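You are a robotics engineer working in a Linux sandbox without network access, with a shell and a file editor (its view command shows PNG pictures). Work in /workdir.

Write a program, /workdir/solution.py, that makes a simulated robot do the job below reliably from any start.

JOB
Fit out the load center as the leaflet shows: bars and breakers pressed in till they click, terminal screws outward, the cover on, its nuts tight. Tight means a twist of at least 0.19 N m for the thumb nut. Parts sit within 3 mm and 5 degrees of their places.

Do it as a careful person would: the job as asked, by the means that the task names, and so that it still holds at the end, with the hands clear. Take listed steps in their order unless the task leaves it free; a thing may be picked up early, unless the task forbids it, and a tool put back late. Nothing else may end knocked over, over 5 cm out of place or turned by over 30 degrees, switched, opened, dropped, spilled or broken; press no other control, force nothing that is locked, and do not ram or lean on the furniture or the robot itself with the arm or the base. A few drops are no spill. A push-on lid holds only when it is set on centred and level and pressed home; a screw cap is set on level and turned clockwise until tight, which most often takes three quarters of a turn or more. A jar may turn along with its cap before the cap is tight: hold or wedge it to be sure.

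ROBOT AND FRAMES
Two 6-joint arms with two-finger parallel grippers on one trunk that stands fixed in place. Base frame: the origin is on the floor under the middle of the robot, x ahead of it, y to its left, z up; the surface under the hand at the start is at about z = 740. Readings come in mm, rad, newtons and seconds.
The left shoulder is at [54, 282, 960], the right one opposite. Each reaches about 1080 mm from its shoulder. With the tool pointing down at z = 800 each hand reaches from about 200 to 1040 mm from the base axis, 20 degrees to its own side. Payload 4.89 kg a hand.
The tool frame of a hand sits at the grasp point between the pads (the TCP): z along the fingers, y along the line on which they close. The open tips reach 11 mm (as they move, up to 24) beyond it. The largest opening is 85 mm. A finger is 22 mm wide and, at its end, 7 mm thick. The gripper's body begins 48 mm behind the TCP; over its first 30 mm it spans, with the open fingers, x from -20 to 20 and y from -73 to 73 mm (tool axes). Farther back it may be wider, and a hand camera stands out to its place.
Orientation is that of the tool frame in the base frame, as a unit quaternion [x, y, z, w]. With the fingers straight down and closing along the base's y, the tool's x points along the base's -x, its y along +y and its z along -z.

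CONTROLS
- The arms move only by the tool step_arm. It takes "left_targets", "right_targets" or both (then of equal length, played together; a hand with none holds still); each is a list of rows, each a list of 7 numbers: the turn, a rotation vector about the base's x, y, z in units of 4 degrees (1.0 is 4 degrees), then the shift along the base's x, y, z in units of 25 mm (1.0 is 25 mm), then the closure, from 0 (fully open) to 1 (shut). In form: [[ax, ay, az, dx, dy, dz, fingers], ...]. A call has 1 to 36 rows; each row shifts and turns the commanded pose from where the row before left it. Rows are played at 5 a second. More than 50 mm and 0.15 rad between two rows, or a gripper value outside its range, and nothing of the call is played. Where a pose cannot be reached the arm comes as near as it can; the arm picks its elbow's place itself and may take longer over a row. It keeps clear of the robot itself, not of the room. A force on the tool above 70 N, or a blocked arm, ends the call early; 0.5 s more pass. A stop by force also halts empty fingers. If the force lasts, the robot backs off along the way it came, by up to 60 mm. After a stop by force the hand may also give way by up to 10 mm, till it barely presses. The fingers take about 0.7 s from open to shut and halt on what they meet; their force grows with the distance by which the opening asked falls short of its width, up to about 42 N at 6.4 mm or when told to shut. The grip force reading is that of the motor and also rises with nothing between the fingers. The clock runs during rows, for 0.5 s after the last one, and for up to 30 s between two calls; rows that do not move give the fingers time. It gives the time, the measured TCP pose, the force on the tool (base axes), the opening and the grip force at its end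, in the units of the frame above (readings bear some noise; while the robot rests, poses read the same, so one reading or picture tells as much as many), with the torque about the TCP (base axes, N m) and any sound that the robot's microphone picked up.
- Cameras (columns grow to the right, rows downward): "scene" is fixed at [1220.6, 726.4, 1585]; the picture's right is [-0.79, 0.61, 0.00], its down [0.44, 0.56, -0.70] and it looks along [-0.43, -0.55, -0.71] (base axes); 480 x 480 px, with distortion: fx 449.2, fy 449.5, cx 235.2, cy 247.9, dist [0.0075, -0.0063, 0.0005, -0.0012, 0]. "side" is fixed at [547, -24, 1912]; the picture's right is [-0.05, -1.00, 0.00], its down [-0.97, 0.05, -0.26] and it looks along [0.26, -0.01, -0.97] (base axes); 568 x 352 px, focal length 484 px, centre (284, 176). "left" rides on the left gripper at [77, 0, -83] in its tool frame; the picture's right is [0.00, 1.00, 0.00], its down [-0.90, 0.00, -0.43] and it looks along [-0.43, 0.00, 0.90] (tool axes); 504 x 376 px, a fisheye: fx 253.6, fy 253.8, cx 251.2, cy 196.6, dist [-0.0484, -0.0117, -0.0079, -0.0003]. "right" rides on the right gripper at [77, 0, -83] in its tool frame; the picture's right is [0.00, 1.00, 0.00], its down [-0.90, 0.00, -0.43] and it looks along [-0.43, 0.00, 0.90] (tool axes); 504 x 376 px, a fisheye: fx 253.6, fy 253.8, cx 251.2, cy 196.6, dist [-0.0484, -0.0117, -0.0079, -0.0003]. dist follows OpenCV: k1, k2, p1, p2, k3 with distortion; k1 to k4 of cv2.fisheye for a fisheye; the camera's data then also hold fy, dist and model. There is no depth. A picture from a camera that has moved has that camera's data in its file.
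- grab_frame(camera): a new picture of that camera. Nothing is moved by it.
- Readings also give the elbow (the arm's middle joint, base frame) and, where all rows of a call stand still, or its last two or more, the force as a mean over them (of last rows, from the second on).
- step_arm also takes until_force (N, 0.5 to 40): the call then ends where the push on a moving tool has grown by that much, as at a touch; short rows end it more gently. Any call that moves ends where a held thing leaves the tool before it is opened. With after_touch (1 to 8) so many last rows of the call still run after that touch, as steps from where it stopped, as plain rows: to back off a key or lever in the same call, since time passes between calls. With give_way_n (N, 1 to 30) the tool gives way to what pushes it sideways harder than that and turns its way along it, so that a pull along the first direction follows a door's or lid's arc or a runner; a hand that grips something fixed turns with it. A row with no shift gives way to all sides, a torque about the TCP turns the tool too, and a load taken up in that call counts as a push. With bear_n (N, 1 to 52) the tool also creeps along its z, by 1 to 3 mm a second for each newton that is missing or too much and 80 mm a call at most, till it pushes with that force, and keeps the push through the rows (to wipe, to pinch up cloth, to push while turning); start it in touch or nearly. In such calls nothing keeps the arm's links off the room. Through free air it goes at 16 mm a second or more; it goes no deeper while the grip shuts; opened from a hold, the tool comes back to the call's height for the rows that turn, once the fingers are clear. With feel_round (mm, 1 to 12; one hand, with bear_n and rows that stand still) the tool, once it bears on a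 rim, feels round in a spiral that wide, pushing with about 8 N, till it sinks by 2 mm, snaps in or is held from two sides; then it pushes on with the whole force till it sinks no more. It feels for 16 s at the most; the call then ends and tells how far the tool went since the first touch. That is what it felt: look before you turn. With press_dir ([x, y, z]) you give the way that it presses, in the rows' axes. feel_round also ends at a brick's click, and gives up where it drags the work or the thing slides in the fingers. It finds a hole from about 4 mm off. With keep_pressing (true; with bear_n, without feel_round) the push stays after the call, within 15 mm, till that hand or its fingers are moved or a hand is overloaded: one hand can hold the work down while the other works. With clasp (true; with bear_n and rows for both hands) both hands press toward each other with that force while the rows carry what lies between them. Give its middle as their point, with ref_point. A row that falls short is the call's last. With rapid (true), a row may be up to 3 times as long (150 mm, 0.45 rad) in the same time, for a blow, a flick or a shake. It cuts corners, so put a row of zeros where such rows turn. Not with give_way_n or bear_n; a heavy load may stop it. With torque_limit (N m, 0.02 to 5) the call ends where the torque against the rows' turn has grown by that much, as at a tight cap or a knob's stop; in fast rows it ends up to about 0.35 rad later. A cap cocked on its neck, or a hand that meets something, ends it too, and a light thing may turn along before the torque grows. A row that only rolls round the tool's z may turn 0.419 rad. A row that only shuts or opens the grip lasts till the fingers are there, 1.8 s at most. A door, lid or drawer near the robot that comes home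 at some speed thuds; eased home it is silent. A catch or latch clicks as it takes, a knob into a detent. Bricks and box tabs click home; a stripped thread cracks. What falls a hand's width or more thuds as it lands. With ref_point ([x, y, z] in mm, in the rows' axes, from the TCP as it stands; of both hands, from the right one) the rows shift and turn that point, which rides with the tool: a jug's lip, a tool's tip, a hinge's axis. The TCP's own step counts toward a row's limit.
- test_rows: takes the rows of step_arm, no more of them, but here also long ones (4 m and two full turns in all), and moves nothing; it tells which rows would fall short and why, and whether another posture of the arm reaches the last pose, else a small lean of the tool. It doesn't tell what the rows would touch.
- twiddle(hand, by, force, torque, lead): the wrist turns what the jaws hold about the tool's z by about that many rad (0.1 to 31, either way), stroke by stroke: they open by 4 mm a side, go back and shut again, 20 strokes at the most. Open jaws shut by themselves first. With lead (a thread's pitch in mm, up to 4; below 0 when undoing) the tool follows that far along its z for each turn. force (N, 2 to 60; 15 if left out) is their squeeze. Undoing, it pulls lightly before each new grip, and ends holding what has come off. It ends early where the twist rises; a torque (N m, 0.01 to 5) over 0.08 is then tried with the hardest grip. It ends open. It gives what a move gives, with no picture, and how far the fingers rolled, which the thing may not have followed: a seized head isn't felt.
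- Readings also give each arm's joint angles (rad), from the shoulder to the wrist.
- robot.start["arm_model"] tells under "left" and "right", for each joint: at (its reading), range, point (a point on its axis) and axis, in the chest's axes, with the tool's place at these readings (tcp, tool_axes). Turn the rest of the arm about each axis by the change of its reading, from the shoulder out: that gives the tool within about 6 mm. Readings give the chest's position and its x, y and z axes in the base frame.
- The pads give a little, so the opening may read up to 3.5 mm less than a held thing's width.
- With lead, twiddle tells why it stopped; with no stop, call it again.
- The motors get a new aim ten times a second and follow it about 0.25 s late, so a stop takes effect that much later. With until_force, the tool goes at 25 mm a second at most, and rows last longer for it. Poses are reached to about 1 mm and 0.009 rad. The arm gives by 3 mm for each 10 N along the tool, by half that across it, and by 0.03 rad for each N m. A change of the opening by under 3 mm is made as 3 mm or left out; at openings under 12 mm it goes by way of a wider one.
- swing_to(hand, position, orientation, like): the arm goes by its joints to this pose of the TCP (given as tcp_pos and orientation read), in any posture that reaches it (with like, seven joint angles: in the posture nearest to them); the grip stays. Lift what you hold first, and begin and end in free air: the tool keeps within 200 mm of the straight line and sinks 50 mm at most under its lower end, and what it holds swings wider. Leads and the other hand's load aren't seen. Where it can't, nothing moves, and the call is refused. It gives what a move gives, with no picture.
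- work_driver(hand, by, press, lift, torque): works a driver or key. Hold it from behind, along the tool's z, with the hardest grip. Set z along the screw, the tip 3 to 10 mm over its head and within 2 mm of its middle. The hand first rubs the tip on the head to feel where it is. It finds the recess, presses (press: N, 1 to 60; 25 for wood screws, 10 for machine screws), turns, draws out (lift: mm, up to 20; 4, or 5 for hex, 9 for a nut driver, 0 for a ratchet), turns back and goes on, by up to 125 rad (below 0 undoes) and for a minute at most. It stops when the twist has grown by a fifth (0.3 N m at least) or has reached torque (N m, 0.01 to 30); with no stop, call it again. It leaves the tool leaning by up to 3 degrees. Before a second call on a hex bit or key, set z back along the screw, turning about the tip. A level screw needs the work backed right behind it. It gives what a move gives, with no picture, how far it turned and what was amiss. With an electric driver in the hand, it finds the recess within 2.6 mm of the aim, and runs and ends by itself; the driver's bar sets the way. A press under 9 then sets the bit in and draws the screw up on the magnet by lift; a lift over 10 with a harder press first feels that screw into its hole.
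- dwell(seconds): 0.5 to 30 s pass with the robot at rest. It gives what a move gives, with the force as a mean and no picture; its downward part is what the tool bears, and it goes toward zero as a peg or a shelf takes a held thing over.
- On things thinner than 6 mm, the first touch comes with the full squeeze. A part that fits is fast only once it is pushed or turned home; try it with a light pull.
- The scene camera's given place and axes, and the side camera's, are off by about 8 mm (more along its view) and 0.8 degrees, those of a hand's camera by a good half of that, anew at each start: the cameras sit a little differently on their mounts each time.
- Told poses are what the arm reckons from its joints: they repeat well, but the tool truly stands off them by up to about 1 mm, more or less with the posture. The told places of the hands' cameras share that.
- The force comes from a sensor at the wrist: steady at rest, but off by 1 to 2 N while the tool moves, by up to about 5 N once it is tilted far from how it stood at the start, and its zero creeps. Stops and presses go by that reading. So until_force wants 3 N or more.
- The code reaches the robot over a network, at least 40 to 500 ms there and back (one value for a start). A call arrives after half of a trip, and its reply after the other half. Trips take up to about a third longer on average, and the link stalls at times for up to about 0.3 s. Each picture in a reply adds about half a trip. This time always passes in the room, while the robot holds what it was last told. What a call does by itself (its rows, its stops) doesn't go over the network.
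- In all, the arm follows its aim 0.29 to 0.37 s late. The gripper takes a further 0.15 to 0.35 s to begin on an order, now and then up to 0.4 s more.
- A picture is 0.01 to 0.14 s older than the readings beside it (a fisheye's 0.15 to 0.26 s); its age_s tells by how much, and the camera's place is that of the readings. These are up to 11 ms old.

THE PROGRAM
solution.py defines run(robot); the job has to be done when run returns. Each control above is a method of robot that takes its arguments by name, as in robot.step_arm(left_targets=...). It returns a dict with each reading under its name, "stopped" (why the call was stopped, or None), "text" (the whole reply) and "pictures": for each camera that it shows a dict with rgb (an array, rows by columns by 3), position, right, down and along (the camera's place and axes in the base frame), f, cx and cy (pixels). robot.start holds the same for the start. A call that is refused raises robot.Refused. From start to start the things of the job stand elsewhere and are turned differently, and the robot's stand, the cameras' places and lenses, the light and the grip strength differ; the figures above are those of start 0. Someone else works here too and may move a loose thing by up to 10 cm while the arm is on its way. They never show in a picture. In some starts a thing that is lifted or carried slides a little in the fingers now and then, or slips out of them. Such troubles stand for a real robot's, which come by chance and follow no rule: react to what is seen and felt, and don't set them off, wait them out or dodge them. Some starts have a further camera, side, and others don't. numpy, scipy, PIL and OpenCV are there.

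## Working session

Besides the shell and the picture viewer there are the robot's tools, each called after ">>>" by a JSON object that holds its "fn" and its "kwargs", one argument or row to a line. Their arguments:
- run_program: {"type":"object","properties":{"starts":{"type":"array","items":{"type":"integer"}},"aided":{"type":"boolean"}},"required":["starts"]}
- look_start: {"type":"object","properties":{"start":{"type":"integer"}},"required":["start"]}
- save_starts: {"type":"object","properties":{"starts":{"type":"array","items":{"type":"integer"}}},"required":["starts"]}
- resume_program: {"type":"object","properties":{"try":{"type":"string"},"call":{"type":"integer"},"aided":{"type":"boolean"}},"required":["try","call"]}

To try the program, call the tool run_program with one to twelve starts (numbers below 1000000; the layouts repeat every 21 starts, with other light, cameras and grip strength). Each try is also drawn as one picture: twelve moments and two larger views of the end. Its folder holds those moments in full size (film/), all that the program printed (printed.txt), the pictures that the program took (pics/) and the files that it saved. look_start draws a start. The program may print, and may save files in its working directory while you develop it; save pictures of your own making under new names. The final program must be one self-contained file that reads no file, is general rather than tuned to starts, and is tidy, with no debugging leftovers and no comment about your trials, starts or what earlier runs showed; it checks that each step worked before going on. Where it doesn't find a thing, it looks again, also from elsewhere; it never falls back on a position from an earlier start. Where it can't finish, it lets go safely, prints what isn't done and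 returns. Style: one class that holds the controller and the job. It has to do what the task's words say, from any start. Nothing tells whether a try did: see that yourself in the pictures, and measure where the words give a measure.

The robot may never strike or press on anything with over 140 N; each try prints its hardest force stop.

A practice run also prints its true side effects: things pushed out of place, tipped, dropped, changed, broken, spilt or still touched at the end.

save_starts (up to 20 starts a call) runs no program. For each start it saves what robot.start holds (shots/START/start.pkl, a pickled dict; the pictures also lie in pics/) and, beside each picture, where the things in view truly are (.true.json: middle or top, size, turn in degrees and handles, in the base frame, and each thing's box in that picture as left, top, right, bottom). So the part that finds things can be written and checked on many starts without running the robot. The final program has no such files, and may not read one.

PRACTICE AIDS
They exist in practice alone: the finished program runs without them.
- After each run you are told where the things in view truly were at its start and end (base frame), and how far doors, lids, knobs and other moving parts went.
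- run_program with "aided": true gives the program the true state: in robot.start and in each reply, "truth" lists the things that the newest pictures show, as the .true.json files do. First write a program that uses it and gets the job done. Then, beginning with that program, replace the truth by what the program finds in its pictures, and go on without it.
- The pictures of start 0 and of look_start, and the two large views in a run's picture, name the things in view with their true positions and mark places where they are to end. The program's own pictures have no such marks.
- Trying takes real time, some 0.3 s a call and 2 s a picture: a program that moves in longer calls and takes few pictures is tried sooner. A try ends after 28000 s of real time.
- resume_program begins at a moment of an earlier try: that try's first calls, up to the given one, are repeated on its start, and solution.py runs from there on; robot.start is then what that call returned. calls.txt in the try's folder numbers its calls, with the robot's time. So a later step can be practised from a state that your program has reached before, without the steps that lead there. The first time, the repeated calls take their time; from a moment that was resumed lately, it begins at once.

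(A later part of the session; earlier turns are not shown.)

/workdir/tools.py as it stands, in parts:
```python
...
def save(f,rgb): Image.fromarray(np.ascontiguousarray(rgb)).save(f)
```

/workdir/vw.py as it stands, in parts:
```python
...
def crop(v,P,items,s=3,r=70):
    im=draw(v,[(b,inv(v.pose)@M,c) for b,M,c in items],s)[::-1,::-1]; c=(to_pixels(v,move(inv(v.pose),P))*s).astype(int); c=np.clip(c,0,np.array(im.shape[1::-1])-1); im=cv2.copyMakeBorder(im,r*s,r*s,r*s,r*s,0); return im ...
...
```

View /workdir/tmp/bars025.png

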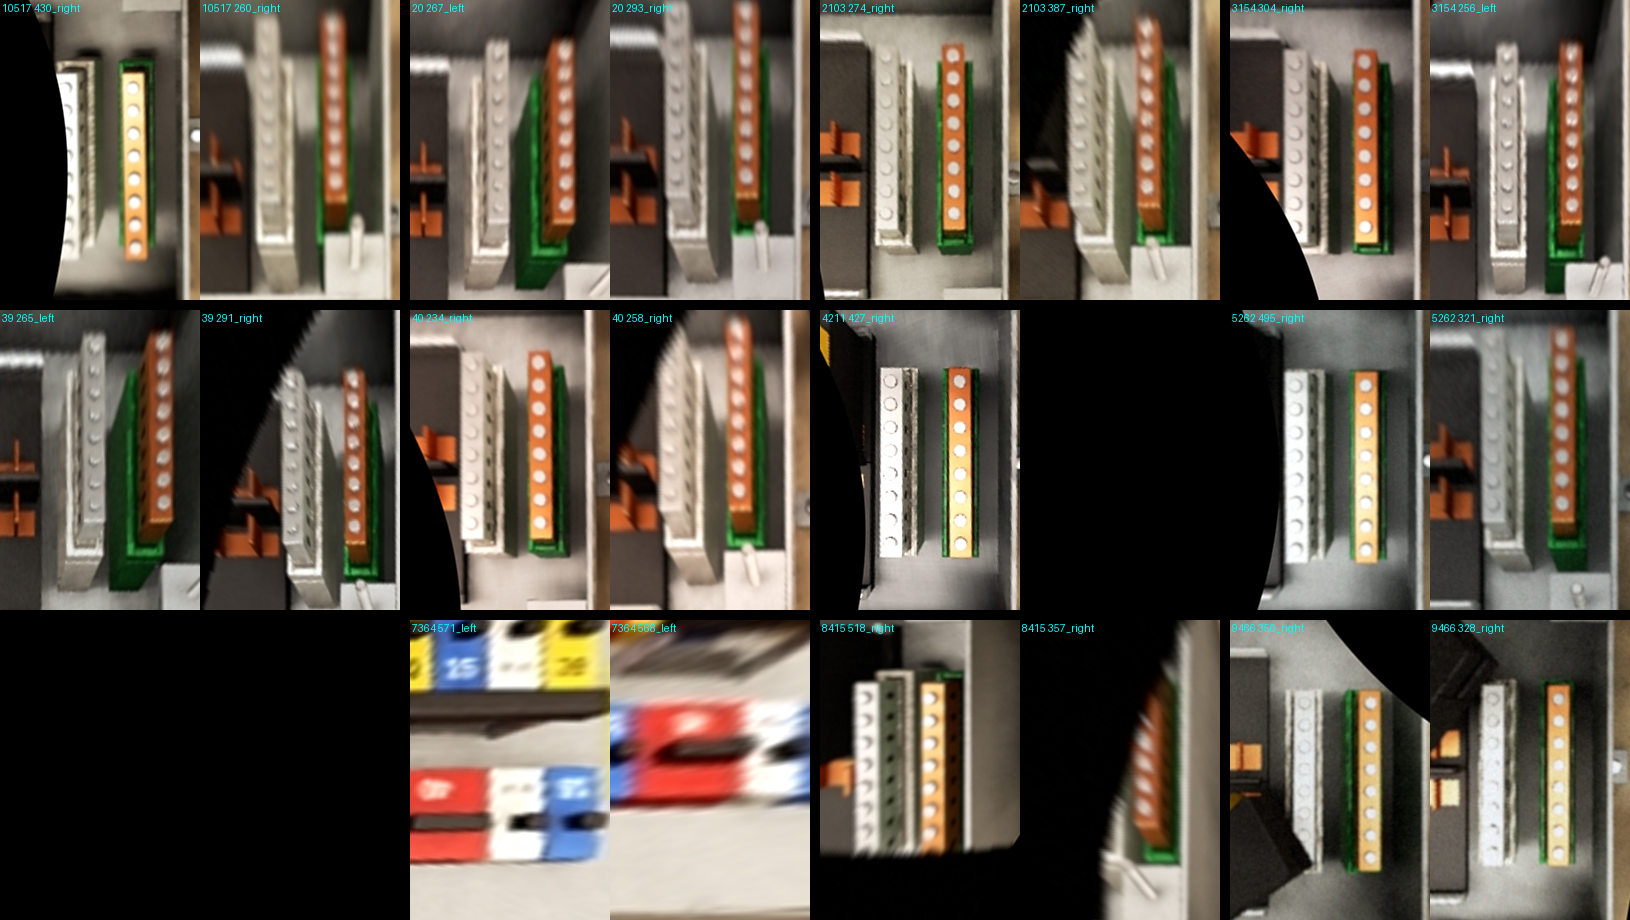

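```bash
cd /workdir; python3 - <<'E'
import glob, os
from PIL import Image, ImageDraw
M=Image.new('RGB',(1800,1200))
for r,(s,box) in enumerate([('6313',None),('7364',None)]):
    fs=sorted(glob.glob(f'runs/025_start{s}/film/*.png'))[5:8]
    for c,f in enumerate(fs):
        im=Image.open(f).convert('RGB')
        t=im.crop((200,80,440,320)).resize((600,600),Image.LANCZOS); ImageDraw.Draw(t).text((4,4),s+' '+os.path.basename(f),fill=(0,255,255)); M.paste(t,(600*c,600*r))
M.save('tmp/bars025b.png')
E
md5sum solution.py runs/025_start20/solution.py; grep -nE "open\(|pickle|truth|import " solution.py; pgrep -af mon || true
```

```text
72c86f88e9346106d62dcbe153a93785  solution.py
72c86f88e9346106d62dcbe153a93785  runs/025_start20/solution.py
10:from functools import cache
11:from itertools import islice, product
12:from types import SimpleNamespace
14:import cv2
15:import numpy as np
16:from scipy.spatial.transform import Rotation
16268 [kdamond.0]
```

View /workdir/tmp/bars025b.png

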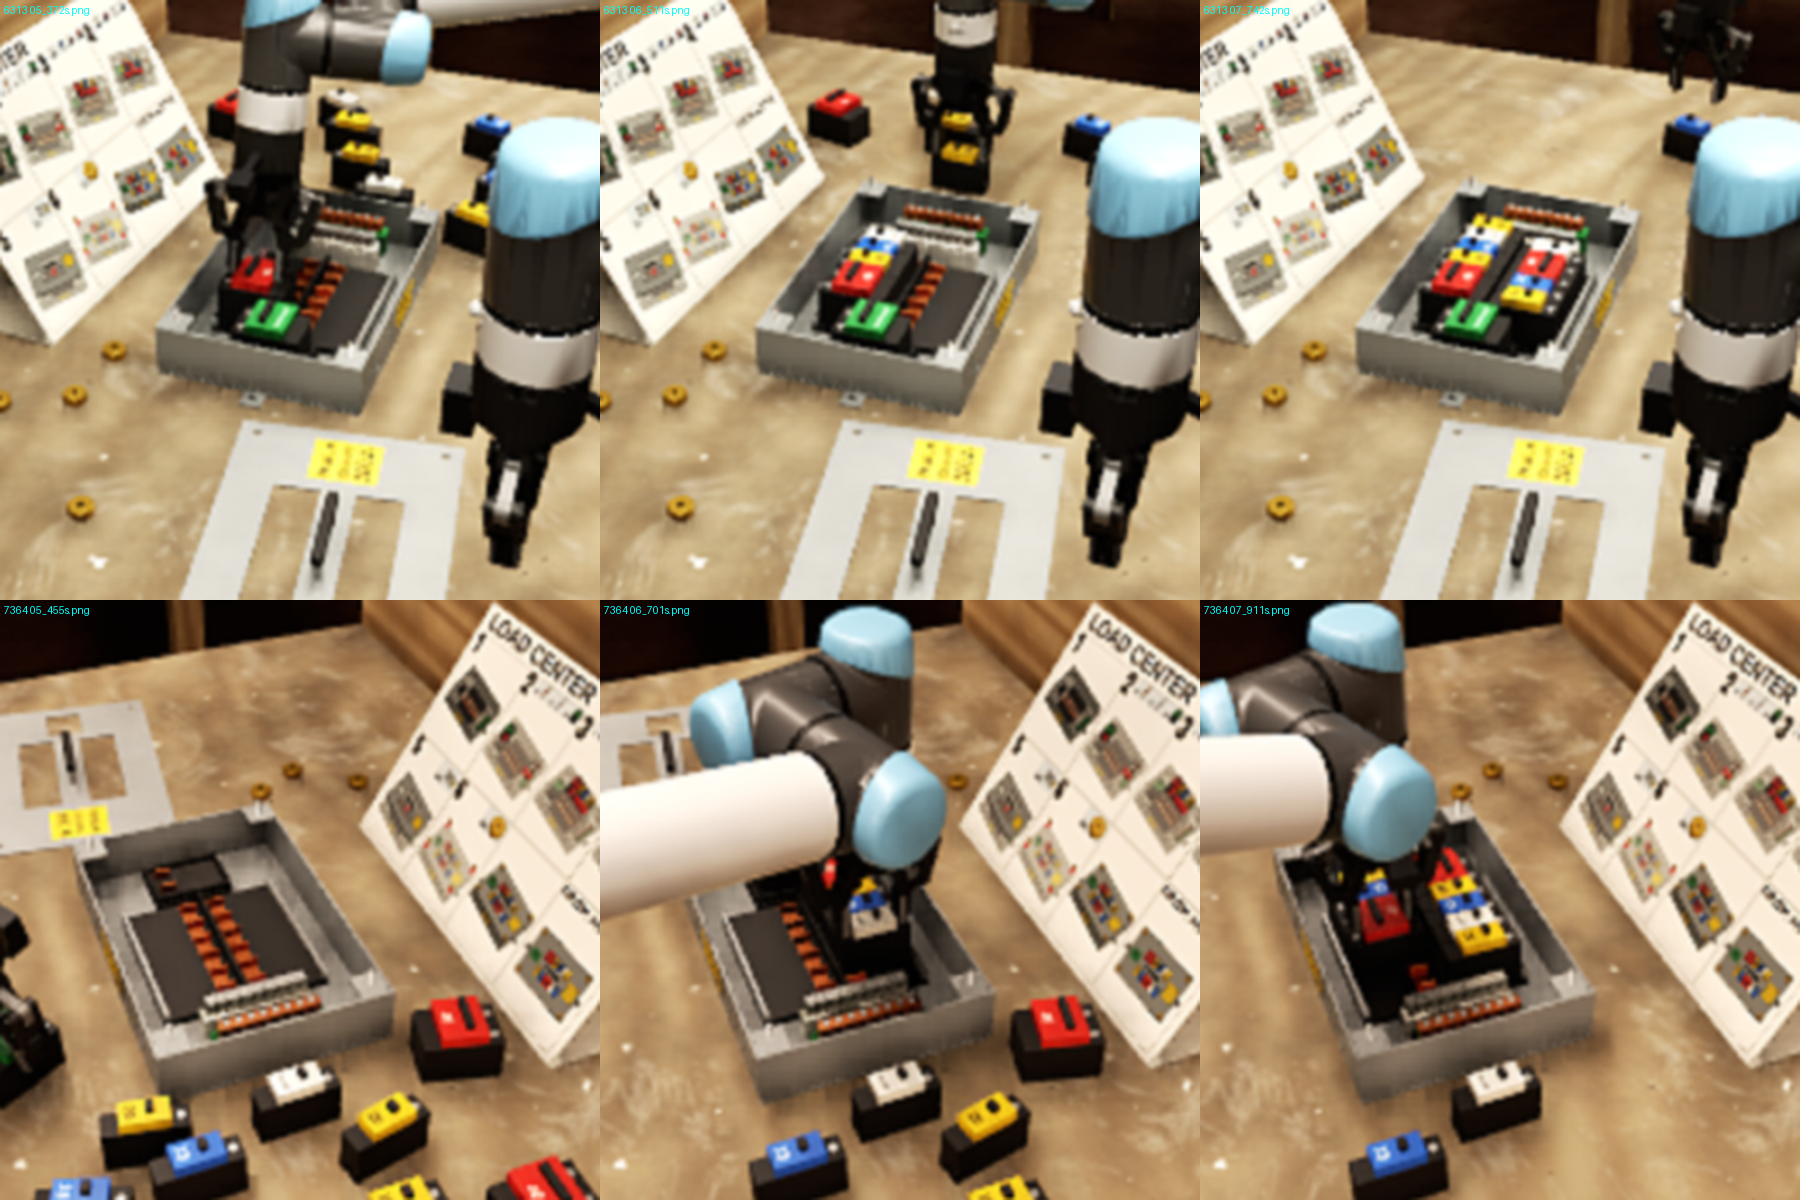

